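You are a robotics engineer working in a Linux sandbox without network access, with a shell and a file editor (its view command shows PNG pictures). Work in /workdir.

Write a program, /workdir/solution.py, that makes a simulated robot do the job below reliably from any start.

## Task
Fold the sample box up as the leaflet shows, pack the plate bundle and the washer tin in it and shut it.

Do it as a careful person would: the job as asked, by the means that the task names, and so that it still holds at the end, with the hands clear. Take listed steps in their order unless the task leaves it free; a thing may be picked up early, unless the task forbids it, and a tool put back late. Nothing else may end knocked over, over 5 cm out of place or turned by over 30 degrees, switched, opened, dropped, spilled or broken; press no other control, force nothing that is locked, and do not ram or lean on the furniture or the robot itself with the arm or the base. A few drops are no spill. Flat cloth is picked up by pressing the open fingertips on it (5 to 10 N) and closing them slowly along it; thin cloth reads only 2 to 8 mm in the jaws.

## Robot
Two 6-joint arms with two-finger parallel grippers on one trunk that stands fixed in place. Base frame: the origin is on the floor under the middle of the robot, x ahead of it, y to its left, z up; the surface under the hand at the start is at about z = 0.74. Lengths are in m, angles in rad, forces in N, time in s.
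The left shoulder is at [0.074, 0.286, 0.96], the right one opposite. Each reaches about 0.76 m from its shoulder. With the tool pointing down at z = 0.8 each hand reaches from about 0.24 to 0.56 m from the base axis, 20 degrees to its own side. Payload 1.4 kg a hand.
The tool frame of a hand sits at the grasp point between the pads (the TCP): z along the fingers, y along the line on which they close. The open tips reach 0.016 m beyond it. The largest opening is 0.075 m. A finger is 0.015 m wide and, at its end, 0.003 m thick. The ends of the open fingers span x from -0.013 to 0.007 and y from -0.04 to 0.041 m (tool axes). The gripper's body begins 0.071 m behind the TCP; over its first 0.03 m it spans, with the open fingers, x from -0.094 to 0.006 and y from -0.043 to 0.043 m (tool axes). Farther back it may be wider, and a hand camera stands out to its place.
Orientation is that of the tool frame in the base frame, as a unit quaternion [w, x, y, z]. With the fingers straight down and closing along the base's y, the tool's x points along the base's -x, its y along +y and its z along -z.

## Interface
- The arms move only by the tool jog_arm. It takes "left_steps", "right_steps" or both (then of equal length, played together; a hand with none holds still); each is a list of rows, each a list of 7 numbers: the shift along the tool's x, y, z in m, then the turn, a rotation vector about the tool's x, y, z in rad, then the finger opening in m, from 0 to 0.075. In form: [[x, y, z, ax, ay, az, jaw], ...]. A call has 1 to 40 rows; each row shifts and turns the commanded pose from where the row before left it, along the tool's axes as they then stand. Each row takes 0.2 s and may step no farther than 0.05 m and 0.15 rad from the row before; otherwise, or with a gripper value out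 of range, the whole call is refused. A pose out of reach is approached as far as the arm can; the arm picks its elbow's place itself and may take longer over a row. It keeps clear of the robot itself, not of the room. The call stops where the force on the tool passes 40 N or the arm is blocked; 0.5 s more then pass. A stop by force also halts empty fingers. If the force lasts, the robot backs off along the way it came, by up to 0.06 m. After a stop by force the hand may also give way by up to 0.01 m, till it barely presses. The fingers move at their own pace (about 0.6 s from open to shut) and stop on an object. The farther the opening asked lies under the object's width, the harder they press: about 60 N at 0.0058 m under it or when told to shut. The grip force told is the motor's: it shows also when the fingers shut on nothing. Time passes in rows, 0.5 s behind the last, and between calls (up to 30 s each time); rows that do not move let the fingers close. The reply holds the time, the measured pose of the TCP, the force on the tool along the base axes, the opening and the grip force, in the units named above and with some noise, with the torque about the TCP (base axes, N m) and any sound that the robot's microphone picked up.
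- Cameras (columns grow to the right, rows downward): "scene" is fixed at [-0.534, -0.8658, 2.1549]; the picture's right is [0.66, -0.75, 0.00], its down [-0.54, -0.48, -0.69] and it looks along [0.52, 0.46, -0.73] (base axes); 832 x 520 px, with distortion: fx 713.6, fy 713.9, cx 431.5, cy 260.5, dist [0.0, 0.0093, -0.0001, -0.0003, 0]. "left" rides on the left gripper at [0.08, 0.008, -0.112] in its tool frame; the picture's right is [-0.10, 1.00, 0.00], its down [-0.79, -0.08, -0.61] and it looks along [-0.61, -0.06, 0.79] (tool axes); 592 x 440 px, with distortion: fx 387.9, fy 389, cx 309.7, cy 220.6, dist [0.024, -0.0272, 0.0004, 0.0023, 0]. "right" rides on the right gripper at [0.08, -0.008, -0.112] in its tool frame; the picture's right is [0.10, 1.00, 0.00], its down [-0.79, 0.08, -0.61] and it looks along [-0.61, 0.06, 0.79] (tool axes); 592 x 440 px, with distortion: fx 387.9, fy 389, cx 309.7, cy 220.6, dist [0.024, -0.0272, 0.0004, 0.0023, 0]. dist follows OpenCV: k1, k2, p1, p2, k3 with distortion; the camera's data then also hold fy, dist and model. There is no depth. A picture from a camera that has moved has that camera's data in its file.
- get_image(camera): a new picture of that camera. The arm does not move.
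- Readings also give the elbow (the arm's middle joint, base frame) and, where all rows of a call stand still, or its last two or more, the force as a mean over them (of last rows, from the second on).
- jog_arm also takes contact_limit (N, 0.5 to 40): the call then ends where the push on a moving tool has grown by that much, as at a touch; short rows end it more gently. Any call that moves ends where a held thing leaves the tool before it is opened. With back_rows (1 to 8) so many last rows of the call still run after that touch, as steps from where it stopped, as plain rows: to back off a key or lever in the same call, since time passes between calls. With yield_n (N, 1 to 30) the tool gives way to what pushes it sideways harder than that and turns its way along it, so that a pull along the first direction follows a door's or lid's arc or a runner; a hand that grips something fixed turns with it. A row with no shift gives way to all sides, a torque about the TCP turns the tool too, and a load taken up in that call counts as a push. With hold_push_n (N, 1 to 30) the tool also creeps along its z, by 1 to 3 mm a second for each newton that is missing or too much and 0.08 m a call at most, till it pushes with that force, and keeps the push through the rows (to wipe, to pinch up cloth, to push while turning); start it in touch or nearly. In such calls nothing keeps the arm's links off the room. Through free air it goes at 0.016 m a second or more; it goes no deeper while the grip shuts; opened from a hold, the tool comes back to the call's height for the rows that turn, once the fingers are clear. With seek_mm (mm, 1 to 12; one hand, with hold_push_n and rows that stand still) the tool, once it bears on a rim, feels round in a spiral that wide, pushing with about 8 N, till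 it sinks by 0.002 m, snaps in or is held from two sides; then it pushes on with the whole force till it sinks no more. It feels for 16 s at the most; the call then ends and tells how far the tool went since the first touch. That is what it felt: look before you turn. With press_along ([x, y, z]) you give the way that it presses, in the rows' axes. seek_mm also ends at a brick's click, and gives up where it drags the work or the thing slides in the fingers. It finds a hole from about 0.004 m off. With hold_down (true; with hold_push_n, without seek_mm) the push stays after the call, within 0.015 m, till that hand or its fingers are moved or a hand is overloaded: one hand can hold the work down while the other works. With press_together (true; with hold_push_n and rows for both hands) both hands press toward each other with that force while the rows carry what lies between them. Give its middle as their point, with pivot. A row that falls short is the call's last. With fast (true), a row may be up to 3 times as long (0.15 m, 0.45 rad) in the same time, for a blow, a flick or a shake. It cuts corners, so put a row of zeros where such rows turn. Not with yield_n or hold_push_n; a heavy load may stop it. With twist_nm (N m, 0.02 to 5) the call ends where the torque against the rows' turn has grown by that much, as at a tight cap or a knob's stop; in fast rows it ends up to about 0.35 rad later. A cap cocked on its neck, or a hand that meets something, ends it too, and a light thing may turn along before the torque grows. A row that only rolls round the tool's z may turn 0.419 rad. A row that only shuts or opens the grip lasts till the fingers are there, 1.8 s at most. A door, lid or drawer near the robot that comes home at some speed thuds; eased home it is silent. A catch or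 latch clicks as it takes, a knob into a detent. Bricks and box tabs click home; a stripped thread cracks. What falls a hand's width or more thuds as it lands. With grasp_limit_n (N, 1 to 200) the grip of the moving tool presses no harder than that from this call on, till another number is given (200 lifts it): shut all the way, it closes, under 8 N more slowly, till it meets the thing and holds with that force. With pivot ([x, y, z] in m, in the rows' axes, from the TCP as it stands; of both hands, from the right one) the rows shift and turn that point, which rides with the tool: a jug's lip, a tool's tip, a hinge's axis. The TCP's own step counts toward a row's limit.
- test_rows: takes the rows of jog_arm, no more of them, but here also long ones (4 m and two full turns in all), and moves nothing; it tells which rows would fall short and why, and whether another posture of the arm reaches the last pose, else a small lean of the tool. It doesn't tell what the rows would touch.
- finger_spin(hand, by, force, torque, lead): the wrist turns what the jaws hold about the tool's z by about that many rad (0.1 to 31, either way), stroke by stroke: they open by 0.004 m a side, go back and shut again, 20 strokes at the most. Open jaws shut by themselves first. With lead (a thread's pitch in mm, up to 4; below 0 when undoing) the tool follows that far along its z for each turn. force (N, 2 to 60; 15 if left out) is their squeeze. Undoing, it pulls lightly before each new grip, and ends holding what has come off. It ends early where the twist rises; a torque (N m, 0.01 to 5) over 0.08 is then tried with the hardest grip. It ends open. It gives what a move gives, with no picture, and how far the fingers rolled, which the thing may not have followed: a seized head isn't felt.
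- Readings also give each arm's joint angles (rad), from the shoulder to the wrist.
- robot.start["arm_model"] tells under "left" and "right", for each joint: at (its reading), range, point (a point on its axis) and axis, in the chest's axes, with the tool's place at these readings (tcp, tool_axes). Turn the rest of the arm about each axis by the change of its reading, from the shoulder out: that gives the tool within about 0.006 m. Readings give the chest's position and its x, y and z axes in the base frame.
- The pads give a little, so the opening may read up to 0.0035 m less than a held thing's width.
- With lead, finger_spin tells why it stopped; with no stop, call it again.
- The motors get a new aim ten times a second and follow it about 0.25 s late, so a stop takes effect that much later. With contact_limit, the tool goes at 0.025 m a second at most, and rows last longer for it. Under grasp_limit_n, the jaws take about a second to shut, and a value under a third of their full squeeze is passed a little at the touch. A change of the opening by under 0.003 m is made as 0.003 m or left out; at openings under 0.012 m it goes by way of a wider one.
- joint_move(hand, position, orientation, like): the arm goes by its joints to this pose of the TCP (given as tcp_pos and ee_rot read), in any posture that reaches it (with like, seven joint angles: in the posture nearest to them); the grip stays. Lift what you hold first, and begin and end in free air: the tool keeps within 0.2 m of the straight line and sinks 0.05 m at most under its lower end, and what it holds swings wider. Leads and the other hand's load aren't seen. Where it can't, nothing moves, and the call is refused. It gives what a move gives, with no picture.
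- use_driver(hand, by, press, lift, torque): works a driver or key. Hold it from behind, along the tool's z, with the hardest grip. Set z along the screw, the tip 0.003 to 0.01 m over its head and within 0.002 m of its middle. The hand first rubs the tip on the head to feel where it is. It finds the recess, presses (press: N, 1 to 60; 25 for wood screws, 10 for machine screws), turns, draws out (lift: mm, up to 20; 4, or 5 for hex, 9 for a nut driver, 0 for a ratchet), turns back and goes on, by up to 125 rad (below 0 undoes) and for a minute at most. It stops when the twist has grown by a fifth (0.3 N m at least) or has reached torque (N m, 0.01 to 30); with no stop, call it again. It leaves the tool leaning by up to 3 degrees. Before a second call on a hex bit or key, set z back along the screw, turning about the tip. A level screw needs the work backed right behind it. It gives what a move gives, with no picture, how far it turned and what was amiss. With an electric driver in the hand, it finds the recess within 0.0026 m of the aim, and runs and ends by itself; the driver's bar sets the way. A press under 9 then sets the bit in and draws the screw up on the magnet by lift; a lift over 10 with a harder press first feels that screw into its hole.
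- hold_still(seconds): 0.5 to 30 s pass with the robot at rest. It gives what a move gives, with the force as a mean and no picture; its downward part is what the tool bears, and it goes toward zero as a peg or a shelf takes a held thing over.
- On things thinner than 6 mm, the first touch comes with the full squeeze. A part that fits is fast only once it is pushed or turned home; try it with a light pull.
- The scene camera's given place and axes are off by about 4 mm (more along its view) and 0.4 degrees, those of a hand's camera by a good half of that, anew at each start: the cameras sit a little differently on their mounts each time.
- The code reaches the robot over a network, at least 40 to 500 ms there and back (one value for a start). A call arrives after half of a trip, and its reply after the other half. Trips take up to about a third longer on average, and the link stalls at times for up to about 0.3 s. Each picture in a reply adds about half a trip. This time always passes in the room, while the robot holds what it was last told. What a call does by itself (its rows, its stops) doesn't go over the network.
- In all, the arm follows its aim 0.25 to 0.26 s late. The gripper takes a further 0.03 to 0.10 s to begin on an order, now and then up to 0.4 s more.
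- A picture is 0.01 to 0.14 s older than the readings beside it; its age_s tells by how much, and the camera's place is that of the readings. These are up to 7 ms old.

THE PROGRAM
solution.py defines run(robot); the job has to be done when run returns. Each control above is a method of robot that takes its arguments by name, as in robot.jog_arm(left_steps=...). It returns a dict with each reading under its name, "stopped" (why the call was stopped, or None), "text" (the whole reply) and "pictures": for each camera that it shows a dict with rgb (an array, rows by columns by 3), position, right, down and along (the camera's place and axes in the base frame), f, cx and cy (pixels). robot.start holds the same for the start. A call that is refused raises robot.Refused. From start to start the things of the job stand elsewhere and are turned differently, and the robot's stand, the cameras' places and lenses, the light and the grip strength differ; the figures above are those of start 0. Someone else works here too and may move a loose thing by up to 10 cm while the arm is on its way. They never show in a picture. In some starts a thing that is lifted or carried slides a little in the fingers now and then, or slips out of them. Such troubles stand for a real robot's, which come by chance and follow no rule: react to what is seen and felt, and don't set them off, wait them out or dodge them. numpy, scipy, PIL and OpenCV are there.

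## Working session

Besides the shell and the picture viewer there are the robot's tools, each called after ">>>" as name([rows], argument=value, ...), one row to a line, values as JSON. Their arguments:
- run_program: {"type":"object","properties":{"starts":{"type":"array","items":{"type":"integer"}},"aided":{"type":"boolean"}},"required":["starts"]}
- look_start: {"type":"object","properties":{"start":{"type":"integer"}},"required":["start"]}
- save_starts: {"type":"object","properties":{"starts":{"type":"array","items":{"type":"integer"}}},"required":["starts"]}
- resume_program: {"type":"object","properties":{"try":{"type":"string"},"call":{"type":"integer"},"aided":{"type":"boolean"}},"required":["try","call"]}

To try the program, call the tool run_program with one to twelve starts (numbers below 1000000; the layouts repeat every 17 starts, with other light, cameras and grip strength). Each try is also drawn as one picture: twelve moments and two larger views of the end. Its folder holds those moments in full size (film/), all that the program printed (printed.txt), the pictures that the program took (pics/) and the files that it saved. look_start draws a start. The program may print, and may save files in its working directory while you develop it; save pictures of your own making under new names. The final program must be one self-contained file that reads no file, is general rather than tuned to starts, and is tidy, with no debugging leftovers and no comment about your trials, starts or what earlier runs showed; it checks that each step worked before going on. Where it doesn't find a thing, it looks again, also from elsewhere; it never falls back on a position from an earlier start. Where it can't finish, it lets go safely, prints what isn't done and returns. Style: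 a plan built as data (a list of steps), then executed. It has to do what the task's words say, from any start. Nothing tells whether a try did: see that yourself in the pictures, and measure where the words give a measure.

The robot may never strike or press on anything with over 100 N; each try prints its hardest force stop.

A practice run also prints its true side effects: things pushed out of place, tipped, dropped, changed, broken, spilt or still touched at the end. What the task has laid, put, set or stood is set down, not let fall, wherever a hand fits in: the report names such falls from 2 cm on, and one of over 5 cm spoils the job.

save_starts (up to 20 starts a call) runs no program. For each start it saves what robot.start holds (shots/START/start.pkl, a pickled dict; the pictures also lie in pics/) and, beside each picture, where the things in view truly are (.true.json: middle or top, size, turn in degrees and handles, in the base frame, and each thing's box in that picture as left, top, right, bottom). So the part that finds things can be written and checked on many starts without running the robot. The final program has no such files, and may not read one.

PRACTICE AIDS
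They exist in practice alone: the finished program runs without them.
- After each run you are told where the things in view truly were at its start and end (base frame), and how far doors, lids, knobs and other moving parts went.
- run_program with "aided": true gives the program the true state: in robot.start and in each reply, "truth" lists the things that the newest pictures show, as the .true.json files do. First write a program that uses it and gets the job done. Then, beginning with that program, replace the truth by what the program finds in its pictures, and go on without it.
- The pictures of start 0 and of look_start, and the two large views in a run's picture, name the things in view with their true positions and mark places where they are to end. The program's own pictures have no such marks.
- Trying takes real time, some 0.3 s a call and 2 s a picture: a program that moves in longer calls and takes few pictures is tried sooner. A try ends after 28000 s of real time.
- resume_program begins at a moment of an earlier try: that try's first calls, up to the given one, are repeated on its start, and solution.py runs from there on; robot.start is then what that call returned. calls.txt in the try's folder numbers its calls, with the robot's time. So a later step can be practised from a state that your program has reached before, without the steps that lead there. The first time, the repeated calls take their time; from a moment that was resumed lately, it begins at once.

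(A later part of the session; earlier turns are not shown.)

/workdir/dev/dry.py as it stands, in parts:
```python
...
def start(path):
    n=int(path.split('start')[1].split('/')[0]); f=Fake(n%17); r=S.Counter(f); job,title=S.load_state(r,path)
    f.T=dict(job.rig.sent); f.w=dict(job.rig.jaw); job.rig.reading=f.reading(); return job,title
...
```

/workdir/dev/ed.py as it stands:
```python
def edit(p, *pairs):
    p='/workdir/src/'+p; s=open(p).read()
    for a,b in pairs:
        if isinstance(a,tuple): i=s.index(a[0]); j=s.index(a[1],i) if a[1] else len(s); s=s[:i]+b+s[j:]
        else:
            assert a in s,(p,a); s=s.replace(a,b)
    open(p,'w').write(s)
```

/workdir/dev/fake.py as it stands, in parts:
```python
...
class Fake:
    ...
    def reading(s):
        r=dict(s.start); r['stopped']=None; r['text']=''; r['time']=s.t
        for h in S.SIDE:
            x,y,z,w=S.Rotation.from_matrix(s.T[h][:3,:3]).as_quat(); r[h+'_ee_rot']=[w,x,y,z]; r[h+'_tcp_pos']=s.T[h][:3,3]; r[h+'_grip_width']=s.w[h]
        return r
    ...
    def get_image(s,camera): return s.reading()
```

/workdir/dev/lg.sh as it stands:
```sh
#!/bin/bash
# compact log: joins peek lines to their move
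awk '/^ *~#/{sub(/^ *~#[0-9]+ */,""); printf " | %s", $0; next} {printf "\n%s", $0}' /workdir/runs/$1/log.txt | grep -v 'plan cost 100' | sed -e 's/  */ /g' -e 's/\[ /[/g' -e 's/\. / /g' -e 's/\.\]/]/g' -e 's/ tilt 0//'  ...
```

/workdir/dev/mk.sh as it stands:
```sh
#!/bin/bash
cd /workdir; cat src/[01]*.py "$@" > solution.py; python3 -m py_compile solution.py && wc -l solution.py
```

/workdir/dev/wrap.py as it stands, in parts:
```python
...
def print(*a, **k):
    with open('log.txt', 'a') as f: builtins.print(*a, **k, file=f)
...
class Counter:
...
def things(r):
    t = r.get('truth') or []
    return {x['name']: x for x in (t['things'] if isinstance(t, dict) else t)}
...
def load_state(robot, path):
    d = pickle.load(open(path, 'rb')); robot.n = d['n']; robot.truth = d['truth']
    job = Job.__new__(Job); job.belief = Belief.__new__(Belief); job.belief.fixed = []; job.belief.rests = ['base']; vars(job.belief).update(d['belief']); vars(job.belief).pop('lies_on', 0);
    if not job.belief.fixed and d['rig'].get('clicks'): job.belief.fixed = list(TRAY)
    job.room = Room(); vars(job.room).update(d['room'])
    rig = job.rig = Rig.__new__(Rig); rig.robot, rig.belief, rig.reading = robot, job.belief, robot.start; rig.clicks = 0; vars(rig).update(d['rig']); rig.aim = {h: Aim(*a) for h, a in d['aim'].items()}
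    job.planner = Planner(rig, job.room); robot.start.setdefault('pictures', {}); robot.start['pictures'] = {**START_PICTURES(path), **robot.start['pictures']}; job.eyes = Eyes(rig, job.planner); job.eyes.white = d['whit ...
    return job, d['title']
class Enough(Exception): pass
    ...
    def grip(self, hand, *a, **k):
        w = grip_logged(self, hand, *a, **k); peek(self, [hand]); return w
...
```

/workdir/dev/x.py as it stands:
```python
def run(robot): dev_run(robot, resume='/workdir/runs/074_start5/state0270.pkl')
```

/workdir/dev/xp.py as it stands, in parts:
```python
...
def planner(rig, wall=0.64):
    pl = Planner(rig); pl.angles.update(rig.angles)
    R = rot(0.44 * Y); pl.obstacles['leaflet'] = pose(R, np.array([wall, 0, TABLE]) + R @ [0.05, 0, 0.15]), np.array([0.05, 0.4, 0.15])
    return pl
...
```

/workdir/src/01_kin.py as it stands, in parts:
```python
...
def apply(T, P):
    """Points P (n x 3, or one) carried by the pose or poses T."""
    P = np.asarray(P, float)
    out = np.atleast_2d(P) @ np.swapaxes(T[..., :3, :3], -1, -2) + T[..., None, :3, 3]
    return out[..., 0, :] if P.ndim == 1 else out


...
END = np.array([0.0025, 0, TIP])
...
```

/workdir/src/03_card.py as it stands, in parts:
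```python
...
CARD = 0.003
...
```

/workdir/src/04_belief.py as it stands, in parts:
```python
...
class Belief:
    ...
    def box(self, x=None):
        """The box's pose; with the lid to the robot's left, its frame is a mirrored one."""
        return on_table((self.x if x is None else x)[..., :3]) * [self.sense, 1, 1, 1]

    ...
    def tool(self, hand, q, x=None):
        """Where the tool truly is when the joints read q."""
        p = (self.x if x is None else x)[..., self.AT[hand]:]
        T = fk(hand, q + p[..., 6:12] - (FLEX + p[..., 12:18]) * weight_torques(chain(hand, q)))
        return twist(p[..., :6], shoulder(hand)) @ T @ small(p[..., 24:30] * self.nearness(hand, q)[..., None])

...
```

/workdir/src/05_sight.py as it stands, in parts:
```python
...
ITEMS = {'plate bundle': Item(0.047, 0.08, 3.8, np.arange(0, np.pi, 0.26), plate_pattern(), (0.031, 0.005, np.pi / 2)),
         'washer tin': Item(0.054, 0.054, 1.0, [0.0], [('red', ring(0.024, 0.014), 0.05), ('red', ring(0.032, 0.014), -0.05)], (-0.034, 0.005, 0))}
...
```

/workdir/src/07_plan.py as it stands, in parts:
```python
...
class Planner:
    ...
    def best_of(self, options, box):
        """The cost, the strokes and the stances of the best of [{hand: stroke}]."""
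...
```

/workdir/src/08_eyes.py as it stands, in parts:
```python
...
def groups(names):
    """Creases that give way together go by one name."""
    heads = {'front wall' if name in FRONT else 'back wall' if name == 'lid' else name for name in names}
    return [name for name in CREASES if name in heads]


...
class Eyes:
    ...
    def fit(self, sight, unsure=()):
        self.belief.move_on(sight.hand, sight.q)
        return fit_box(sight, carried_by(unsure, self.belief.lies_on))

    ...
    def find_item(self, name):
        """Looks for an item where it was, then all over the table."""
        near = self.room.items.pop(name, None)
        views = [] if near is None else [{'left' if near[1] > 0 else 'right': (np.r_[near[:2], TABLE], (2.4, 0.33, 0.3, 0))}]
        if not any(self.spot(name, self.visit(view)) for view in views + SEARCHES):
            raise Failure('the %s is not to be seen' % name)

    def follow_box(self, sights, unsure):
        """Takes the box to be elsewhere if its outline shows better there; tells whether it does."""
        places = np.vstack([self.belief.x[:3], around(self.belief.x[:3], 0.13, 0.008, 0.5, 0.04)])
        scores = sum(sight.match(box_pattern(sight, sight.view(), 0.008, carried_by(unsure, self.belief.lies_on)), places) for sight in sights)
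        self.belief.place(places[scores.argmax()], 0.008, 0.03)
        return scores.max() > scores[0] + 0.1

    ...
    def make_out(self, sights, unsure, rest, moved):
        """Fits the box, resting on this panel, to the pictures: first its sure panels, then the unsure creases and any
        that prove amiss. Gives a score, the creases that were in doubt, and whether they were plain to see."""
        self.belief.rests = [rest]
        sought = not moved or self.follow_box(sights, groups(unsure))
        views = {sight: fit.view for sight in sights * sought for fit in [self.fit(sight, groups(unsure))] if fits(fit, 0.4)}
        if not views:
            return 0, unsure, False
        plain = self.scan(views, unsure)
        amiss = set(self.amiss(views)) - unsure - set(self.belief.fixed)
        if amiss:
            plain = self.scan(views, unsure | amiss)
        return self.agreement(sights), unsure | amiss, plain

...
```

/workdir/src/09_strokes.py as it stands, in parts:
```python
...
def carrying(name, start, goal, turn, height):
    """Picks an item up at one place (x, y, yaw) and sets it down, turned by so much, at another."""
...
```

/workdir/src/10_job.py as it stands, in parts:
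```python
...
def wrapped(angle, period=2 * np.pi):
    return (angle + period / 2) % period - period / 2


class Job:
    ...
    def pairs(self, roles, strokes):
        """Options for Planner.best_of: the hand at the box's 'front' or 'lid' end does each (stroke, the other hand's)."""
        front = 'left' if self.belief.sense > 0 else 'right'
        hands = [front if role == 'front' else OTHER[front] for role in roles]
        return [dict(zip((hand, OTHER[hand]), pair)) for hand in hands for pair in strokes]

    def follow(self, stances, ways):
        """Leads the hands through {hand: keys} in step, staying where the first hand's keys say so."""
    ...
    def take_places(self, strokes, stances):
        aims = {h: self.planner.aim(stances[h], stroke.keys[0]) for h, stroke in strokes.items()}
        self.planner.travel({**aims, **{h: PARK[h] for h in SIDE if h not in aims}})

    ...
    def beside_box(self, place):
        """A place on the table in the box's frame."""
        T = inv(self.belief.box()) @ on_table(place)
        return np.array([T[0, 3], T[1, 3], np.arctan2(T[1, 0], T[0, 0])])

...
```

>>> resume_program(try="074_start5", call=270, aided=true)

```text
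start 5: the program ran to its end; ended at 726 s after 11 calls; force stops 0; side effects: none; picture: runs/077_start5/film.png
truly, at the start (base frame, m): sample box middle [0.5, 0.2, 0.741], turned 161.0 degrees; plate bundle middle [0.408, -0.218, 0.748], turned 44.0 degrees; sample box inside top [0.499, 0.198, 0.743], turned 161.0 degrees; washer tin middle [0.5, -0.203, 0.748], turned -92.0 degrees; sample box right back ear middle [0.357, 0.135, 0.741], turned to 0.0 degrees (shut 90.0, open 0.0); sample box right side middle [0.392, 0.236, 0.741], turned to -0.0 degrees (shut 90.0, open 0.0); sample box back wall middle [0.465, 0.096, 0.741], turned to -0.0 degrees (shut 90.0, open 0.0); sample box right lid wing middle [0.332, 0.028, 0.741], turned to 0.0 degrees (shut 90.0, open 0.0); sample box right front ear middle [0.427, 0.338, 0.741], turned to -0.0 degrees (shut 90.0, open 0.0); sample box lid middle [0.431, -0.002, 0.741], turned to 0.0 degrees (shut 90.0, open 0.0); sample box front wall middle [0.535, 0.303, 0.741], turned to -0.0 degrees (shut 90.0, open 0.0); sample box left back ear middle [0.573, 0.061, 0.741], turned to 0.0 degrees (shut 90.0, open 0.0); sample box wall top middle [0.545, 0.332, 0.741], turned to -0.0 degrees (shut 90.0, open 0.0); sample box left side middle [0.608, 0.163, 0.741], turned to -0.0 degrees (shut 90.0, open 0.0); ear defenders middle [0.1, -0.8, 1.001], turned 170.0 degrees; sample box inner wall middle [0.555, 0.361, 0.741], turned to 0.0 degrees (shut 90.0, open 0.0)
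truly, at the end (base frame, m): sample box middle [0.412, 0.085, 0.742], turned 179.0 degrees; plate bundle middle [0.409, -0.347, 0.748], turned 43.0 degrees; sample box inside top [0.412, 0.083, 0.743], turned 179.0 degrees; washer tin middle [0.565, -0.263, 0.748], turned -92.0 degrees; sample box left lid wing middle [0.513, -0.132, 0.745], turned to 8.8 degrees (shut 90.0, open 0.0); sample box right side middle [0.326, 0.086, 0.769], turned to 91.2 degrees (shut 90.0, open 0.0); sample box lid middle [0.41, -0.128, 0.741], turned to 0.6 degrees (shut 90.0, open 0.0); sample box left back ear middle [0.469, 0.004, 0.77], turned to 84.5 degrees (shut 90.0, open 0.0); sample box wall top middle [0.413, 0.164, 0.797], turned to 90.3 degrees (shut 90.0, open 0.0); sample box lid flap middle [0.409, -0.227, 0.742], turned to 0.3 degrees (shut 90.0, open 0.0); sample box right back ear middle [0.355, 0.007, 0.769], turned to 88.7 degrees (shut 90.0, open 0.0); sample box back wall middle [0.411, -0.024, 0.742], turned to -0.9 degrees (shut 90.0, open 0.0); sample box inner wall middle [0.413, 0.16, 0.769], turned to 89.0 degrees (shut 90.0, open 0.0); sample box front wall middle [0.413, 0.167, 0.769], turned to 89.5 degrees (shut 90.0, open 0.0); sample box left side middle [0.499, 0.084, 0.769], turned to 89.3 degrees (shut 90.0, open 0.0); sample box right lid wing middle [0.307, -0.13, 0.746], turned to 13.1 degrees (shut 90.0, open 0.0)
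truly, parts that move: sample box right back ear turns from 90 (shut) to 0 (open) degrees: 0 at the start, 0 to 88.7 on the way, 88.7 at the end; sample box right side turns from 90 (shut) to 0 (open) degrees: -0 at the start, -0 to 91.2 on the way, 91.2 at the end; sample box back wall turns from 90 (shut) to 0 (open) degrees: -0 at the start, -2 to -0 on the way, -0.9 at the end; sample box right lid wing turns from 90 (shut) to 0 (open) degrees: 0 at the start, 0 to 13.1 on the way, 13.1 at the end; sample box right front ear turns from 90 (shut) to 0 (open) degrees: -0 at the start, -0 to 89.6 on the way, 89.6 at the end; sample box lid turns from 90 (shut) to 0 (open) degrees: 0 at the start, 0 to 1.8 on the way, 0.6 at the end; sample box front wall turns from 90 (shut) to 0 (open) degrees: -0 at the start, -0 to 89.5 on the way, 89.5 at the end; sample box left back ear turns from 90 (shut) to 0 (open) degrees: 0 at the start, 0 to 84.5 on the way, 84.5 at the end
END CRASH
```

```bash
cd /workdir; W=170 dev/lg.sh 077_start5 | sed -n '26,125p' | grep -v "^ fit"
```

```text
 ~~~~~~~~~~~~~~^^^^^^^^^^^^^
 File "solution.py", line 1377, in look
 score, doubted, plain, state = self.likeliest(lambda guess: self.make_out(sights, unsure, *guess), product(belief.rests, (False, True)))
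 ~~~~~~~~~~~~~~^^^^^^^^^^^^^^^^^^^^^^^^^^^^^^^^^^^^^^^^^^^^^^^^^^^^^^^^^^^^^^^^^^^^^^^^^^^^^^^^^^^^^^^^^^^
 File "solution.py", line 1279, in likeliest
 outcomes.append((*trial(guess), deepcopy(vars(self.belief))))
 ~~~~~^^^^^^^
 File "solution.py", line 1377, in <lambda>
 score, doubted, plain, state = self.likeliest(lambda guess: self.make_out(sights, unsure, *guess), product(belief.rests, (False, True)))
 ~~~~~~~~~~~~~^^^^^^^^^^^^^^^^^^^^^^^^
 File "solution.py", line 1359, in make_out
 views = {sight: fit.view for sight in sights * sought for fit in [self.fit(sight, groups(unsure))] if fits(fit, 0.4)}
 ~~~~~~~^~~~~~~~
TypeError: can't multiply sequence by non-int of type 'numpy.bool'

END CRASH 726s
```

```bash
cd /workdir; python3 - <<'E'
import sys; sys.path.insert(0,'dev')
from ed import edit
edit('08_eyes.py',
 ("""        sought = not moved or self.follow_box(sights, groups(unsure))
        views = {sight: fit.view for sight in sights * sought for""", """        if moved and not self.follow_box(sights, groups(unsure)):
            return 0, unsure, False
        views = {sight: fit.view for sight in sights for"""))
E
dev/mk.sh dev/wrap.py dev/x.py; cat dev/bench.py dev/b2.sh dev/rep.py
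```

```text
2307 solution.py
import os; os.environ['OPENBLAS_NUM_THREADS']='1'
from rep import *
import re, json
S.print=lambda *a,**k: None
def looks(run):
    """(title, [sight numbers], truth angles)"""
    ns=numbers(run); ds={n:pickle.load(open(f'/workdir/runs/{run}/sight{n:04d}.pkl','rb')) for n in ns}
    heads=[(int(m[1]),m[2]) for m in re.finditer(r'=== #(\d+) \d+s (.*) attempt',open(f'/workdir/runs/{run}/log.txt').read())]
    sense=pickle.loads(ds[ns[-1]]['belief'])['sense']; A={n:0.0 for n in S.CREASES}; out=[]
    for (a,title),(b,_) in zip(heads,heads[1:]+[(9999,'')]):
        mine=[n for n in ns if a<n<=b]; w=[]
        for n in mine[::-1]:
            if abs(ds[n]['jaw']-S.WATCHING_JAW)<0.004 or (len(w)%2 and abs(w[0]-n)==1): w.insert(0,n)
            else: break
        for n in mine: A.update(S.truth_angles(ds[n]['truth'],sense))
        if len(w)>=2: out.append((title,w,dict(A)))
    return out
def doubts(title):
    c=[n for n in S.CREASES if n in title]
    if 'roll' in title: return ['wall top','far side','near side']
    if 'shut' in title or 'back wall' in title: return ['back wall','lid']
    if not c: return []
    c=max(c,key=len)
    if 'ear' in c.split(): return [S.PANELS[c].parent,c]
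    if 'stand' in title: return S.carried_by([c])
    return [c]
class Out(Exception): pass
def test(run,title,w,A,wrong):
    b=load(run,w[0]).belief; D=doubts(title); P=dict(A)
    for n in D:
        if 'stand' in title and 'ear' in n.split(): P[n]=0
        elif wrong and (n==D[-1] or 'stand' in title and n==D[0]): P[n]=10 if A[n]>45 else 85 if 'crack' not in title else 0
        else: P[n]=A[n]-5
    b.fixed=getattr(b,'fixed',[]); b.assume(P,0.03); b.assume({n:P[n] for n in D},0.15)
    if A['inner wall']>85 and 'roll' not in title and hasattr(b,'fix'): b.fix({n:A[n] for n in S.TRAY})
    e=S.Eyes.__new__(S.Eyes); e.belief=b; e.rig=Stub(); q=list(w); used=[]
    def watch(names,known):
        if len(q)<2: used.append('+'); return []
        used.append('.'); return [load(run,q.pop(0),b) for _ in range(2)]
    e.watch=watch
    try: e.look(D); r=''
    except S.Failure: r='FAIL'
    bad=' '.join('%s %.0f(%.0f)'%(S.ab(n),b.shape[n],A[n]) for n in S.CREASES if abs(b.shape[n]-A[n])>7)
    return ''.join(used),r+bad
S.Eyes.register=S._register
if __name__=='__main__':
    tot=[0,0,0]; t0=time.process_time()
    for run in sys.argv[1:]:
        for title,w,A in looks(run):
            if not re.search(os.environ.get('T',''),title): continue
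            rs=[test(run,title,w,A,k) for k in (0,1)]; tot[0]+=1; tot[1]+=bool(rs[0][1]); tot[2]+=bool(rs[1][1])
            if rs[0][1] or rs[1][1] or os.environ.get('V'): print(run,w[0],title.replace(' the',''),rs,flush=True)
    print('looks, bad with right prior, bad with wrong prior',tot,'%.0fs'%(time.process_time()-t0))
#!/bin/bash
cd /workdir/dev; A=(); B=(); i=0; for r in "$@"; do if ((i++%2)); then B+=($r); else A+=($r); fi; done
timeout 570 python3 bench.py ${A[@]} > /tmp/b1.txt 2>&1 & timeout 570 python3 bench.py ${B[@]} > /tmp/b2.txt 2>&1; wait; cat /tmp/b1.txt /tmp/b2.txt | sed "s/[]['(,]\+/ /g; s/_start/_/" | cut -c1-${W:-150}
import os; os.environ['OFFLINE']='1'
import pickle, sys, glob, time, numpy as np, cv2
sys.path.insert(0,'/workdir')
import solution as S
import functools
@functools.cache
def PICS(run):
    fs=sorted(glob.glob(f'/workdir/runs/{run}/pics/*_left.png')+glob.glob(f'/workdir/runs/{run}/pics/*_right.png'),key=lambda f:int(os.path.basename(f).split('_')[0]))
    return fs[-len(numbers(run)):]
def load(run, n, belief=None):
    d=pickle.load(open(f'/workdir/runs/{run}/sight{n:04d}.pkl','rb'))
    if belief is None: belief=S.Belief.__new__(S.Belief); belief.fixed=[]; belief.lies_on='base'; belief.__dict__.update(pickle.loads(d['belief']))
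    f=[PICS(run)[numbers(run).index(n)]]
    pic=dict(d['picture'],rgb=cv2.imread(f[0])[...,::-1].copy())
    s=S.Sight(belief,d['hand'],pic,d['white'],d['jaw'],d['other']); s.n=n; s.truth=d['truth']; s.d=d; return s
@functools.cache
def numbers(run): return sorted(int(f[-8:-4]) for f in glob.glob(f'/workdir/runs/{run}/sight*.pkl'))
def overlay(s, fit=None, scale=1):
    im=s.picture['rgb'][...,::-1].copy(); im[~s.free]=im[~s.free]*0.6
    im=cv2.resize(im,None,fx=scale,fy=scale)
    e=S.box_edges(s,s.view() if fit is None else fit.view,s.belief.shape if fit is None else dict(zip(S.CREASES,np.degrees(fit.creases))))
    for i,p in enumerate(e.pixels):
        if e.shown[i]: cv2.circle(im,tuple(int(v) for v in (p+0.5)*scale),1,(255,0,0) if fit is None else (0,200,0) if fit.found[i] else (0,0,255),-1)
    cv2.putText(im,str(s.n),(4,16),0,0.6,(0,255,255),2); return im
def sheet(ims,cols,out='/workdir/v/m.png',w=None):
    if w: ims=[cv2.resize(i,(w,i.shape[0]*w//i.shape[1]),interpolation=cv2.INTER_AREA) for i in ims]
    ims=ims+[ims[0]*0]*(-len(ims)%cols); cv2.imwrite(out,np.vstack([np.hstack(ims[i:i+cols]) for i in range(0,len(ims),cols)]))
class Stub: pass
def eyes_for(belief):
    rig=Stub(); rig.belief=belief; rig.robot=Stub(); rig.robot.truth={}; rig.robot.n=0; rig.robot.t=0; room=S.Room(); pl=S.Planner(rig,room); return S.Eyes(rig,pl)
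```

```bash
cd /workdir; sed -i "s/belief.lies_on='base';/belief.rests=['base'];/" dev/rep.py; T='stand|turn|roll|fold|shut' dev/b2.sh 074_start0 074_start5 074_start8 074_start11
```

```text
074_0 165 roll front wall over  .++   fbe -6 84) )   .++   wt 97 89) ns 12 90) fs 85 77) ) 
074_8 198 roll front wall over  .   )   .++   ns 9 90) nbe 9 88) ) 
looks  bad with right prior  bad with wrong prior  26  1  2  72s
074_5 269 roll front wall over  .   )   .   ns 18 90) nbe 6 89) ) 
074_11 178 roll front wall over  .++   )   .++   ns 11 90) nbe 15 89) ) 
looks  bad with right prior  bad with wrong prior  25  0  2  65s
```

>>> resume_program(try="074_start5", call=270, aided=true)

```text
start 5: the program ran to its end; ended at 1263 s after 206 calls; force stops 0; side effects: none; picture: runs/078_start5/film.png
truly, at the start (base frame, m): sample box middle [0.5, 0.2, 0.741], turned 161.0 degrees; plate bundle middle [0.408, -0.218, 0.748], turned 44.0 degrees; sample box inside top [0.499, 0.198, 0.743], turned 161.0 degrees; washer tin middle [0.5, -0.203, 0.748], turned -92.0 degrees; sample box right back ear middle [0.357, 0.135, 0.741], turned to 0.0 degrees (shut 90.0, open 0.0); sample box right side middle [0.392, 0.236, 0.741], turned to -0.0 degrees (shut 90.0, open 0.0); sample box back wall middle [0.465, 0.096, 0.741], turned to -0.0 degrees (shut 90.0, open 0.0); sample box right lid wing middle [0.332, 0.028, 0.741], turned to 0.0 degrees (shut 90.0, open 0.0); sample box right front ear middle [0.427, 0.338, 0.741], turned to -0.0 degrees (shut 90.0, open 0.0); sample box lid middle [0.431, -0.002, 0.741], turned to 0.0 degrees (shut 90.0, open 0.0); sample box front wall middle [0.535, 0.303, 0.741], turned to -0.0 degrees (shut 90.0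, open 0.0); sample box left back ear middle [0.573, 0.061, 0.741], turned to 0.0 degrees (shut 90.0, open 0.0); sample box wall top middle [0.545, 0.332, 0.741], turned to -0.0 degrees (shut 90.0, open 0.0); sample box left side middle [0.608, 0.163, 0.741], turned to -0.0 degrees (shut 90.0, open 0.0); ear defenders middle [0.1, -0.8, 1.001], turned 170.0 degrees; sample box inner wall middle [0.555, 0.361, 0.741], turned to 0.0 degrees (shut 90.0, open 0.0)
truly, at the end (base frame, m): folded work shirt middle [0.489, 0.596, 0.769], turned -89.0 degrees; ear defenders middle [0.1, -0.8, 1.001], turned 170.0 degrees; sample box wall top middle [0.414, 0.168, 0.797], turned to 90.0 degrees (shut 90.0, open 0.0); sample box front wall middle [0.414, 0.171, 0.769], turned to 89.5 degrees (shut 90.0, open 0.0); top tool cabinet drawer middle [-0.1, -0.667, 0.872], slid to 0.0 (shut 0.0, open 0.375)
truly, parts that move: sample box right back ear turns from 90 (shut) to 0 (open) degrees: 0 at the start, 0 to 90 on the way, 89.5 at the end; sample box right side turns from 90 (shut) to 0 (open) degrees: -0 at the start, -0 to 90.7 on the way, 90.1 at the end; sample box back wall turns from 90 (shut) to 0 (open) degrees: -0 at the start, -2 to 90.4 on the way, 87.9 at the end; sample box right lid wing turns from 90 (shut) to 0 (open) degrees: 0 at the start, 0 to 163.3 on the way, 97 at the end; sample box right front ear turns from 90 (shut) to 0 (open) degrees: -0 at the start, -0 to 89.6 on the way, 89.6 at the end; sample box lid turns from 90 (shut) to 0 (open) degrees: 0 at the start, -1.3 to 94.6 on the way, 94.6 at the end; sample box front wall turns from 90 (shut) to 0 (open) degrees: -0 at the start, -0 to 89.5 on the way, 89.5 at the end; sample box left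 back ear turns from 90 (shut) to 0 (open) degrees: 0 at the start, 0 to 89.6 on the way, 89.6 at the end
END None
```

```bash
cd /workdir; W=170 dev/lg.sh 078_start5 | sed -n '26,135p' | grep -v "^ fit"
```

```text
 #295 768s cpu8 base [403.8 87.7 180 ] err [-7.8 2.4 0.4]
 flap 8(8) nw 14(13) nbe 88(88) fw 9(9) fbe 85(84)
=== #295 768s fold the back wall up attempt 0
 plan cost 1.4 option 5 of 36 {'l': ([0.0, 0.28, -0.96], [0.0, -0.96, -0.28])} at [403.8 87.7] 3.9s
 #298 l aim [86.4 30.8 56.5] miss [-0.3 7.4 3.4] F [1.1 -3 4.8] w2.1
 #300 l aim [86.1 30 98.6] miss [-1.2 -1.2 1.2] F [-1.4 -0.1 -0.8] w39.9
 #304 815s cpu15 base [403.9 88.8 180.4] err [-8.6 1.5 0.5]
 bw 37(36) lid -3(-1) flap 9(8) nw 14(13) nbe 87(88) fw 8(9) fbe 85(85)
=== #304 815s fold the far wing in attempt 0
 plan cost 1.0 option 0 of 3 {'r': ([0.0, -0.64, -0.76], [0.0, 0.76, -0.64]), 'l': ([-0.0, -0.0, -1.0], [0.72, 0.7, -0.0])} at [403.9 88.8] 2.3s
 #307 l aim [0 138 3] miss [1.9 0.2 0.2] F [1.2 -0.6 20.9] w34.8
 #310 r aim [-139.6 233 1.3] miss [2.1 -2.4 1.1] F [-2.9 0.6 3.3] w45.0
 #311 r aim [-51 233 18.1] miss [14.1 0.5 -6.6] F [-1.3 0 5.6] w18.9
 #313 r aim [-61.3 233 91.1] miss [1.3 -1.2 0.5] F [-1.7 -0.5 -0.4] w18.9
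 #315 l aim [0 122.3 91.7] miss [-1.5 -0.3 1.4] F [0.7 -1.2 -0.6] w35.1
 #322 881s cpu28 back wall [404.3 88.5 180.5] err [-8.6 3.3 0.6] tilt 32
 bw 33(32) flap 10(8) nw 15(13) nbe 88(88) fw 103(103) fbe 84(84)
=== #322 881s fold the near wing in attempt 0
 plan cost 1.5 option 1 of 3 {'r': ([-0.06, -0.64, -0.76], [0.08, 0.76, -0.64]), 'l': ([-0.2, 0.0, -0.98], [0.98, -0.01, -0.2])} at [404.3 88.5] 2.5s
 #325 l aim [-20 145 3.4] miss [2.1 1.8 -0 ] F [0.3 -0.9 20.6] w35.1
 #328 r aim [138.7 213 1.3] miss [1.5 -0.4 -0.5] F [-0.4 -0.3 0.6] w45.0
 #329 r aim [51 213 16.5] miss [-1.9 -1.3 -1.8] F [2.8 -1.2 3 ] w20.7
 #331 r aim [60.7 213 89 ] miss [-0.9 -0.8 1.7] F [0.2 -0.9 0 ] w20.4
 #333 l aim [-20 130.9 92.4] miss [-1 -0.4 -0.7] F [1.6 -1.7 -1 ] w35.1
 #336 944s cpu35 back wall [405.1 88.4 180.5] err [-8.2 2.9 0.6] tilt 32
 bw 32(32) flap 9(8) nw 98(97) nbe 89(88) fw 102(103) fbe 85(84)
=== #336 944s fold the flap in attempt 0
 plan cost 0.3 option 0 of 2 {'r': ([-0.2, 0.0, -0.98], [0.98, 0.0, -0.2]), 'l': ([0.05, 0.09, -1.0], [0.51, 0.85, 0.1])} at [405.1 88.4] 0.7s
 #339 l aim [-0 160 3.8] miss [1.6 1.1 -0.1] F [0.5 -0.4 18.2] w35.1
 #342 r aim [-35 346 0.4] miss [3.3 -3.9 0.7] F [2.8 -0.6 2.2] w44.7
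 #343 r aim [-35 284.1 35.6] miss [3.6 -13.1 1.4] F [1.8 2.4 0.5] w30.3
 #345 r aim [-35 293.7 95.4] miss [0.7 -0.5 1.5] F [1.5 0.9 -1.4] w38.1
 #347 l aim [0 144 100.4] miss [-1.6 0 0.2] F [2.2 -0.9 -0.2] w35.1
 #350 994s cpu39 back wall [405.3 89.5 180.6] err [-7.6 3.9 0.6] tilt 32
 bw 32(32) flap 66(69) nw 97(97) nbe 87(88) fw 104(103) fbe 83(84)
=== #350 994s set the tray down attempt 0
 plan cost 0.0 option 0 of 12 {'l': ([0.0, 0.14, -0.99], [0.0, -0.99, -0.14])} at [405.3 89.5] 0.1s
 #353 l aim [86.2 50 97.6] miss [-3.2 -0.2 0.7] F [-0.4 0.9 -2.3] w39.9
 #357 1016s cpu41 base [404.3 89.1 180.1] err [-8.7 3 0.7]
 bw 31(32) flap 68(69) nw 97(97) nbe 87(88) fw 103(103) fbe 85(84)
=== #357 1016s pack the plate bundle attempt 0
 spot #359 plate bundle [403.7 -346 43.7] ([0.409, -0.347, 0.748], 43.0, 0)
 plan cost 0.0 option 0 of 4 {'r': ([-0.0, -0.3, -0.96], [0.0, 0.96, -0.3])} at [404.3 89.1] 0.0s
 spot #361 plate bundle [405.9 -343.9 43.7] ([0.409, -0.347, 0.748], 43.0, 0)
 #362 r aim [-1.2 433.1 3.6] miss [2 -1.4 0.5] F [-0.8 0.1 0.9] w75.0
 #363 r grip 0 -> 46.2
 !! #364 stopped in row 5 (right hand): the held thing left the tool; the commanded pose is now the measured 
pack the plate bundle: an arm was stopped: stopped in row 5 (right hand): the held thing left the tool; the commanded pose is now the measured one
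 #369 r grip 25 -> 24.9
 #370 r aim [0.3 436.1 87.9] miss [2 0.2 -0.5] F [1 -0.5 -0.9] w24.9
 #373 1043s cpu42 base [404.4 87.4 179.9] err [-8.6 1.3 0.6]
 bw 31(32) flap 69(69) nw 98(97) nbe 87(88) fw 103(103) fbe 84(84)
=== #373 1043s pack the plate bundle attempt 1
 spot #376 plate bundle [394.8 -344.2 43.2] ([0.398, -0.345, 0.748], 43.0, 0)
 plan cost 0.3 option 0 of 4 {'r': ([-0.0, -0.3, -0.96], [0.0, 0.96, -0.3])} at [404.4 87.4] 0.0s
 spot #378 plate bundle [395 -342.9 42.6] ([0.398, -0.345, 0.748], 43.0, 0)
 #379 r aim [8.8 430.3 3.6] miss [2.3 0 -0.4] F [-0.1 -1 0.6] w75.0
 #380 r grip 0 -> 46.5
 !! #381 stopped in row 6 (right hand): the held thing left the tool; the commanded pose is now the measured 
pack the plate bundle: an arm was stopped: stopped in row 6 (right hand): the held thing left the tool; the commanded pose is now the measured one
 #386 r grip 25 -> 24.9
 #387 r aim [6.6 436.9 100.6] miss [0.4 0.1 0.3] F [1 -1.8 -0.9] w24.9
 #390 1070s cpu43 base [404.4 87.8 180 ] err [-8.6 1.6 0.6]
 bw 31(32) flap 69(69) nw 98(97) nbe 87(88) fw 103(103) fbe 84(84)
=== #390 1070s pack the plate bundle attempt 2
 spot #393 plate bundle [391.7 -345.2 44.2] ([0.395, -0.346, 0.748], 44.0, 0)
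 plan cost 0.2 option 0 of 4 {'r': ([-0.0, -0.39, -0.92], [0.0, 0.92, -0.39])} at [404.4 87.8] 0.0s
 spot #395 plate bundle [392.7 -342.5 45.1] ([0.395, -0.346, 0.748], 44.0, 0)
 #396 r aim [11.5 430.2 3.8] miss [1.2 -1.2 -0.8] F [0.8 0.1 1.3] w74.7
 #397 r grip 0 -> 46.5
 !! #398 stopped in row 5 (right hand): the held thing left the tool; the commanded pose is now the measured 
pack the plate bundle: an arm was stopped: stopped in row 5 (right hand): the held thing left the tool; the commanded pose is now the measured one
 #403 r grip 25 -> 24.9
 #404 r aim [11.4 435.3 83.8] miss [-0 -0.6 -0.1] F [-1.8 0.3 -0.8] w24.9
```

```bash
cd /workdir; W=170 dev/lg.sh 078_start5 | sed -n '136,200p' | grep -v "^ fit"; sed -n 384,400p runs/074_start5/log.txt | cut -c1-170;  sed -n 263,308p src/05_sight.py; grep -n "^Item\|^ITEMS" -A3 src/*.py | cut -c1-220
```

```text
 #407 1096s cpu45 base [404.2 87.9 180 ] err [-8.8 1.8 0.6]
 bw 31(32) flap 69(69) nw 99(97) nbe 87(88) fw 103(103) fbe 84(84)
=== #407 1096s pack the plate bundle attempt 2
 spot #410 plate bundle [383.5 -344 44.3] ([0.386, -0.345, 0.748], 45.0, 0)
 plan cost 0.6 option 0 of 4 {'r': ([-0.0, -0.48, -0.88], [0.0, 0.88, -0.48])} at [404.2 87.9] 0.2s
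 spot #412 plate bundle [383.6 -341.2 46.4] ([0.386, -0.345, 0.748], 45.0, 0)
 #413 r aim [20.3 429.1 4 ] miss [0.5 -1 -0.7] F [1 0.4 0.6] w74.7
 #414 r grip 0 -> 46.5
 #415 r aim [20.3 429.1 84 ] miss [2 -0.6 -1.9] F [0.5 -0.3 -4.7] w46.5
 #418 r aim [31 5 7.5] miss [2.2 1.8 -2.5] F [0.7 -0.1 -2.8] w46.5
 #419 r grip 59 -> 59.4
 #420 r aim [31 5 107.5] miss [-0.7 0.9 -1.3] F [1 0.5 -1.4] w59.4
 spot #423 plate bundle [371 78.5 85.9] ([0.379, 0.077, 0.751], 88.0, 0)
 #427 1144s cpu46 base [404.7 87.9 179.9] err [-8.3 1.8 0.5]
 bw 31(32) flap 68(69) nw 99(97) nbe 87(88) fw 103(103) fbe 84(84)
=== #427 1144s pack the washer tin attempt 0
 spot #429 washer tin None ([0.565, -0.263, 0.748], -92.0, 0)
 spot #432 washer tin [560.5 -259 0 ] ([0.565, -0.263, 0.748], -92.0, 0)
 plan cost 0.1 option 0 of 10 {'r': ([-0.48, 0.0, -0.88], [0.88, 0.0, -0.48])} at [404.7 87.9] 0.0s
 spot #434 washer tin [560.7 -260.6 0 ] ([0.565, -0.263, 0.748], -92.0, 0)
 #435 r aim [-156.7 348.2 4 ] miss [1.7 -2.1 -0 ] F [-0.2 0.7 0.7] w75.0
 #436 r grip 0 -> 52.2
 !! #437 stopped in row 7 (right hand): the held thing left the tool; the commanded pose is now the measured 
pack the washer tin: an arm was stopped: stopped in row 7 (right hand): the held thing left the tool; the commanded pose is now the measured one
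 #442 r grip 25 -> 24.9
 #446 1177s cpu48 base [404.1 88 180 ] err [-8.9 1.9 0.6]
 bw 31(32) flap 68(69) nw 99(97) nbe 87(88) fw 103(103) fbe 84(84)
=== #446 1177s pack the washer tin attempt 1
 spot #449 washer tin [557.5 -267 0 ] ([0.561, -0.268, 0.748], -94.0, 0)
 plan cost 0.3 option 0 of 10 {'r': ([-0.56, 0.0, -0.83], [0.83, 0.0, -0.56])} at [404.1 88 ] 0.0s
 spot #451 washer tin [557.2 -265.7 0 ] ([0.561, -0.268, 0.748], -94.0, 0)
 #452 r aim [-153.1 353.7 4.1] miss [1.2 0.4 -0.6] F [0.3 0.3 -0.3] w74.7
 #453 r grip 0 -> 51.9
 #454 r aim [-153.1 353.7 84.1] miss [0.5 0.8 -1.1] F [0.7 0.5 -2.4] w51.9
 #457 r aim [-34 5 7.6] miss [1.1 -1 -0.2] F [-0.1 0.7 -0.8] w51.9
 #458 r grip 66 -> 66.0
 #459 r aim [-34 5 107.6] miss [0.4 1.1 -0.7] F [0.6 -0.4 -0.4] w66.0
 spot #462 washer tin [437 83.4 0 ] ([0.445, 0.082, 0.751], -94.0, 0)
 #466 1227s cpu49 base [404.3 88.2 180.1] err [-8.7 2.1 0.7]
 bw 31(32) flap 68(69) nw 99(97) nbe 87(88) fw 103(103) fbe 84(84)
=== #466 1227s shut the lid attempt 0
 plan cost 0.1 option 0 of 1 {'r': ([-0.48, 0.0, -0.88], [0.88, 0.0, -0.48]), 'l': ([0.0, 0.72, -0.7], [1.0, 0.0, 0.0])} at [404.3 88.2] 0.8s
 #472 r aim [25 -37.9 119 ] miss [-1.1 3 -2.4] F [2.2 2.6 -1.1] w0.0
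 #472 l aim [-20 -109.4 89.8] miss [0.3 0.7 -1.7] F [0.3 0.2 -0.4] w0.0
 #475 1256s cpu52 base [404.8 91.3 179.8] err [-8.4 1.7 0.3]
 bw 88(88) lid 96(95) flap 87(85) nw 92(97) nbe 88(90) fw 92(102!!) fbe 84(90)
END None 1263s
=== #353 943s pack the plate bundle attempt 0
    spot #355 plate bundle [ 403.3 -346.3   43.7] ([0.409, -0.347, 0.748], 43.0, 0)
    plan cost 0.0 option 0 of 4 {'r': ([-0.0, -0.3, -0.96], [0.0, 0.96, -0.3])} at [403.1  94. ] 0.0s
    spot #357 plate bundle [ 404.8 -343.8   43.3] ([0.409, -0.347, 0.748], 43.0, 0)
      #358 r aim [  4.7 437.8   3.6] miss [ 0.3 -0.8  0.1] F [ 0.2 -0.3  0.4] w75.0
      #359 r grip 0 -> 46.5
      #360 r aim [  4.7 437.8  83.6] miss [ 0.7 -1.6 -1.2] F [ 1.5 -0.8 -5.5] w46.5
    fit #362 r 28/40 [ 0.4  0.1 -1.6] 0.1s
      #363 r aim [31.   5.   7.1] miss [ 1.6 -0.4 -1.7] F [ 0.5  0.2 -4.1] w46.5
      #364 r grip 59 -> 59.4
      #365 r aim [ 31.    5.  107.1] miss [-0.4 -0.3 -1.4] F [-0.1 -0.9  0.3] w59.4
    spot #368 plate bundle [371.2  87.   90.8] ([0.379, 0.086, 0.751], 91.0, 0)
    fit #370 l 149/239 [ 1.  -1.9 -0.5] 0.1s
    fit #371 r 69/92 [-0.3  0.   0.4] 0.1s
  #371 988s cpu77  box [403.8  93.2 181.2] err [-9.   0.8  0.8] tilt 0
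      fw 89(90) wt 90(88) iw 90(92) bw 42(42) lid 10(8) flap 66(68) ns 90(90) nw 95(95) nfe 90(90) nbe 88(89) fs 90(90) fw 104(103) ffe 90(90) fbe 86(86)
=== #371 988s pack the washer tin attempt 0
def shape_scores(views, shape, choices, left_out):
    """How well the pictures {sight: view} bear out a shape with each of the choices {crease: array} for some of its creases."""
    scores = np.zeros(len(next(iter(choices.values()))))
    for first in range(0, len(scores), 40):
        for sight, view in views.items():
            plainly, seen = evidence(sight, view, {**shape, **{name: a[first:first + 40] for name, a in choices.items()}})
            scores[first:first + 40] += (plainly * (seen - 0.4)) @ sure_edges(left_out)
    return scores


# ---------------------------------------------------------------- seeing the things to pack

Item = namedtuple('Item', 'across length weight turns pattern berth')


def ring(radius, z):
    turns = np.linspace(0, 2 * np.pi, 20, endpoint=False)
    return np.c_[radius * np.cos(turns), radius * np.sin(turns), np.full(20, z)]


def plate_pattern():
    band, body = grid([-0.003, 0.003], np.linspace(-0.021, 0.021, 5), [0.014]), grid([-0.037, -0.011, 0.011, 0.037], [-0.021, 0, 0.021], [0.012])
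    beside = np.vstack([grid([-0.033, -0.015, 0.015, 0.033], [-0.029, 0.029], [0.009]), grid([-0.046, 0.046], [-0.016, 0.016], [0.009])])
    return [('blue', band, 0.6 / len(band)), ('plain', body, 0.25 / len(body)), ('blue', body, -0.6 / len(body)), ('plain', beside, -0.15 / len(beside))]


ITEMS = {'plate bundle': Item(0.047, 0.08, 3.8, np.arange(0, np.pi, 0.26), plate_pattern(), (0.031, 0.005, np.pi / 2)),
         'washer tin': Item(0.054, 0.054, 1.0, [0.0], [('red', ring(0.024, 0.014), 0.05), ('red', ring(0.032, 0.014), -0.05)], (-0.034, 0.005, 0))}


def spot_item(name, sights, near=None):
    """Where one of these pictures shows an item, anywhere or near a place; None if none does."""
    item, best = ITEMS[name], (0.55, None)
    xs, ys = (np.arange(0.12, 0.8, 0.006), np.arange(-0.65, 0.65, 0.006)) if near is None else near[:2, None] + np.arange(-0.13, 0.13, 0.004)
    for sight in sights:
        layer, middles = item.pattern[0][0], grid(xs, ys)
        seeds = cv2.dilate(sight.layers[layer], np.ones((5, 5)))
        points = np.c_[middles, np.full(len(middles), TABLE + 0.014)] + item.pattern[0][1][2] * [1, 1, 0]
        middles = middles[pick(seeds, sight.pixels(points)) > 0.5]
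        if len(middles):
            places = np.vstack([np.c_[middles, np.full(len(middles), turn)] for turn in item.turns])
            places = around(best_place(sight, item.pattern, places)[1], 0.008, 0.001, 0.2 * (len(item.turns) > 1), 0.025)
            scores = sight.match(item.pattern, places)
            if scores.max() > best[0]:
                best = scores.max(), places[scores > scores.max() - 0.02].mean(0)
    return best[1]
src/05_sight.py:275:Item = namedtuple('Item', 'across length weight turns pattern berth')
src/05_sight.py-276-
src/05_sight.py-277-
src/05_sight.py-278-def ring(radius, z):
--
src/05_sight.py:289:ITEMS = {'plate bundle': Item(0.047, 0.08, 3.8, np.arange(0, np.pi, 0.26), plate_pattern(), (0.031, 0.005, np.pi / 2)),
src/05_sight.py-290-         'washer tin': Item(0.054, 0.054, 1.0, [0.0], [('red', ring(0.024, 0.014), 0.05), ('red', ring(0.032, 0.014), -0.05)], (-0.034, 0.005, 0))}
src/05_sight.py-291-
src/05_sight.py-292-
```

```bash
cd /workdir; sed -n '362,366p' runs/078_start5/calls.txt | cut -c1-300; cat > dev/x.py <<'E'
def run(robot):
    robot = Counter(robot); self, _ = load_state(robot, '/workdir/runs/078_start5/state0357.pkl')
    name = 'plate bundle'; rig = self.rig
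    def show(hand):
        t = things(robot.get_image(camera=hand)).get(name); r = rig.reading
        print('     ', t and (t['centre'], t['yaw'], t.get('tilt')), 'w %.1f f %.1f' % (r[hand + '_grip_width'] * 1000, r[hand + '_finger_force']), np.array(r[hand + '_contact_force']), apply(rig.tool(hand), END) * 1000)
    for trial in range(5):
        self.eyes.find_item(name); start = self.beside_box(self.room.items[name])
        goal = np.array(ITEMS[name].berth)
        strokes = [(carrying(name, start, goal, turn, CARD),) for turn in sorted(wrapped(goal[2] - start[2] + np.array([0, np.pi])), key=abs)]
        _, strokes, stances = self.planner.best_of(self.pairs(('lid', 'front'), strokes), self.belief.box())
        self.take_places(strokes, stances); (hand, stroke), = strokes.items(); keys = stroke.keys
        self.follow(stances, {hand: keys[:3]}); rig.grip(hand, 0.0, 8, grasp_limit_n=60); rig.carrying = hand; show(hand)
        try:
            for h in ((0.005, 0.01, 0.02, 0.03, 0.05, 0.08) if trial in (0, 2) else (0.08,)):
                self.follow(stances, {hand: [keys[3]._replace(point=keys[2].point + h * Z)]}); show(hand)
            self.follow(stances, {hand: [keys[3]._replace(point=keys[2].point)]})
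        except Failure as f: print(f, rig.reading['text'][:600])
        rig.carrying = None; rig.grip(hand, 0.075, 5, grasp_limit_n=200); self.follow(stances, {hand: keys[:1]})
E
dev/mk.sh dev/wrap.py dev/x.py
```

```text
362 1027.9 s jog_arm
363 1030.4 s jog_arm
364 1031.9 s jog_arm
365 1032.8 s joint_move
366 1033.7 s joint_move
2325 solution.py
```

>>> resume_program(try="078_start5", call=357, aided=true)

```text
start 5: the program ran to its end; ended at 1116 s after 75 calls; force stops 0; side effects: none; picture: runs/079_start5/film.png
truly, at the start (base frame, m): sample box middle [0.5, 0.2, 0.741], turned 161.0 degrees; plate bundle middle [0.408, -0.218, 0.748], turned 44.0 degrees; sample box inside top [0.499, 0.198, 0.743], turned 161.0 degrees; washer tin middle [0.5, -0.203, 0.748], turned -92.0 degrees; sample box right back ear middle [0.357, 0.135, 0.741], turned to 0.0 degrees (shut 90.0, open 0.0); sample box right side middle [0.392, 0.236, 0.741], turned to -0.0 degrees (shut 90.0, open 0.0); sample box back wall middle [0.465, 0.096, 0.741], turned to -0.0 degrees (shut 90.0, open 0.0); sample box right lid wing middle [0.332, 0.028, 0.741], turned to 0.0 degrees (shut 90.0, open 0.0); sample box right front ear middle [0.427, 0.338, 0.741], turned to -0.0 degrees (shut 90.0, open 0.0); sample box lid middle [0.431, -0.002, 0.741], turned to 0.0 degrees (shut 90.0, open 0.0); sample box front wall middle [0.535, 0.303, 0.741], turned to -0.0 degrees (shut 90.0, open 0.0); sample box left back ear middle [0.573, 0.061, 0.741], turned to 0.0 degrees (shut 90.0, open 0.0); sample box wall top middle [0.545, 0.332, 0.741], turned to -0.0 degrees (shut 90.0, open 0.0); sample box left side middle [0.608, 0.163, 0.741], turned to -0.0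 degrees (shut 90.0, open 0.0); ear defenders middle [0.1, -0.8, 1.001], turned 170.0 degrees; sample box inner wall middle [0.555, 0.361, 0.741], turned to 0.0 degrees (shut 90.0, open 0.0)
truly, at the end (base frame, m): sample box middle [0.413, 0.086, 0.741], turned 179.0 degrees; plate bundle middle [0.399, -0.34, 0.748], turned 44.0 degrees; sample box inside top [0.413, 0.084, 0.743], turned 179.0 degrees; washer tin middle [0.565, -0.263, 0.748], turned -92.0 degrees; sample box lid flap middle [0.41, -0.168, 0.874], turned to 69.3 degrees (shut 90.0, open 0.0); sample box lid middle [0.411, -0.107, 0.811], turned to -0.6 degrees (shut 90.0, open 0.0); sample box right lid wing middle [0.332, -0.098, 0.831], turned to 97.3 degrees (shut 90.0, open 0.0); sample box left lid wing middle [0.488, -0.1, 0.831], turned to 102.8 degrees (shut 90.0, open 0.0); folded work shirt middle [0.489, 0.596, 0.769], turned -89.0 degrees; sample box back wall middle [0.412, -0.019, 0.756], turned to 32.3 degrees (shut 90.0, open 0.0); sample box right back ear middle [0.355, 0.007, 0.769], turned to 87.8 degrees (shut 90.0, open 0.0); sample box left back ear middle [0.47, 0.004, 0.769], turned to 84.2 degrees (shut 90.0, open 0.0); sample box wall top middle [0.414, 0.165, 0.797], turned to 90.1 degrees (shut 90.0, open 0.0); sample box right front ear middle [0.357, 0.165, 0.769], turned to 89.6 degrees (shut 90.0, open 0.0); sample box front wall middle [0.414, 0.168, 0.769], turned to 89.5 degrees (shut 90.0, open 0.0); sample box inner wall middle [0.414, 0.161, 0.769], turned to 89.2 degrees (shut 90.0, open 0.0)
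truly, parts that move: sample box right back ear turns from 90 (shut) to 0 (open) degrees: 0 at the start, 0 to 89.6 on the way, 87.8 at the end; sample box right side turns from 90 (shut) to 0 (open) degrees: -0 at the start, -0 to 90.7 on the way, 90.1 at the end; sample box back wall turns from 90 (shut) to 0 (open) degrees: -0 at the start, -2 to 89.1 on the way, 32.3 at the end; sample box right lid wing turns from 90 (shut) to 0 (open) degrees: 0 at the start, 0 to 163.3 on the way, 97.3 at the end; sample box right front ear turns from 90 (shut) to 0 (open) degrees: -0 at the start, -0 to 89.6 on the way, 89.6 at the end; sample box lid turns from 90 (shut) to 0 (open) degrees: 0 at the start, -1.3 to 3.3 on the way, -0.6 at the end; sample box front wall turns from 90 (shut) to 0 (open) degrees: -0 at the start, -0 to 89.5 on the way, 89.5 at the end; sample box left back ear turns from 90 (shut) to 0 (open) degrees: 0 at the start, 0 to 89.6 on the way, 84.2 at the end
```

```bash
cd /workdir; grep -v "aim \[\|plan cost\|spot" runs/079_start5/log.txt | cut -c1-260
```

```text
      #362 r grip 0 -> 46.5
      ([0.408, -0.346, 0.748], 43.0, 0) w 46.5 f 59.2 [1.7 0.4 1.2] [ 402.3 -344.1  743.4]
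      ([0.406, -0.345, 0.754], 43.0, 1) w 46.5 f 60.1 [ 2.  -0.8 -5.2] [ 399.3 -343.2  748.6]
      ([0.407, -0.345, 0.759], 43.0, 0) w 46.5 f 60.4 [ 1.1 -0.2 -4.6] [ 401.9 -342.8  754.2]
      ([0.407, -0.345, 0.768], 43.0, 0) w 46.5 f 60.2 [-0.1 -0.9 -5.4] [ 401.1 -343.2  763.9]
      ([0.407, -0.345, 0.778], 43.0, 0) w 46.5 f 59.8 [-0.6 -0.4 -5.1] [ 401.4 -342.8  773.6]
      ([0.407, -0.345, 0.799], 43.0, 1) w 46.5 f 59.8 [-0.5  0.3 -4.6] [ 401.2 -343.5  793.7]
      ([0.408, -0.346, 0.828], 43.0, 0) w 46.5 f 59.4 [ 0.6 -1.  -5.5] [ 402.  -344.5  822. ]
      #377 r grip 75 -> 75.0
      #383 r grip 0 -> 46.2
      ([0.406, -0.345, 0.748], 44.0, 0) w 46.2 f 59.5 [ 0.  -0.1  2.1] [ 400.9 -342.6  744.4]
      ([0.405, -0.345, 0.828], 43.0, 0) w 46.2 f 60.5 [-0.3  0.3 -5. ] [ 399.9 -343.3  824. ]
      #388 r grip 75 -> 75.0
      #394 r grip 0 -> 46.2
      ([0.402, -0.343, 0.748], 44.0, 0) w 46.2 f 60.2 [-0.1  0.2  1.9] [ 397.5 -340.9  743.5]
      ([0.4, -0.342, 0.751], 44.0, 1) w 46.2 f 59.6 [ 0.1 -0.2 -4.5] [ 394.3 -339.8  746.8]
      ([0.403, -0.343, 0.758], 44.0, 0) w 46.2 f 59.8 [ 0.1  0.7 -5.6] [ 397.7 -340.4  752.9]
      ([0.402, -0.342, 0.768], 44.0, 1) w 46.2 f 60.3 [-0.4  0.3 -5.2] [ 396.4 -340.   763.5]
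      ([0.402, -0.343, 0.777], 44.0, 1) w 46.2 f 60.4 [ 1.2 -0.5 -4.8] [ 396.6 -340.3  772.9]
      ([0.402, -0.343, 0.798], 44.0, 1) w 46.2 f 60.1 [-0.5  0.6 -4.6] [ 396.9 -340.7  792.9]
      ([0.401, -0.343, 0.828], 44.0, 0) w 46.2 f 60.0 [-1.   0.9 -5. ] [ 395.5 -341.3  823.4]
      #409 r grip 75 -> 75.0
      #415 r grip 0 -> 46.5
      ([0.401, -0.343, 0.748], 44.0, 0) w 46.5 f 60.0 [-1.4 -0.4  0.2] [ 396.4 -341.4  742.9]
      ([0.4, -0.343, 0.829], 44.0, 0) w 46.5 f 59.9 [ 0.5  0.5 -5.2] [ 395.5 -340.3  823.4]
      #420 r grip 75 -> 75.0
      #426 r grip 0 -> 46.5
      ([0.399, -0.341, 0.748], 44.0, 0) w 46.5 f 60.0 [-1.2 -0.1  1.8] [ 393.7 -339.2  742.9]
      ([0.399, -0.341, 0.829], 44.0, 0) w 46.5 f 60.3 [-0.4  0.  -5.6] [ 393.3 -338.7  824.2]
      #431 r grip 75 -> 75.0
```

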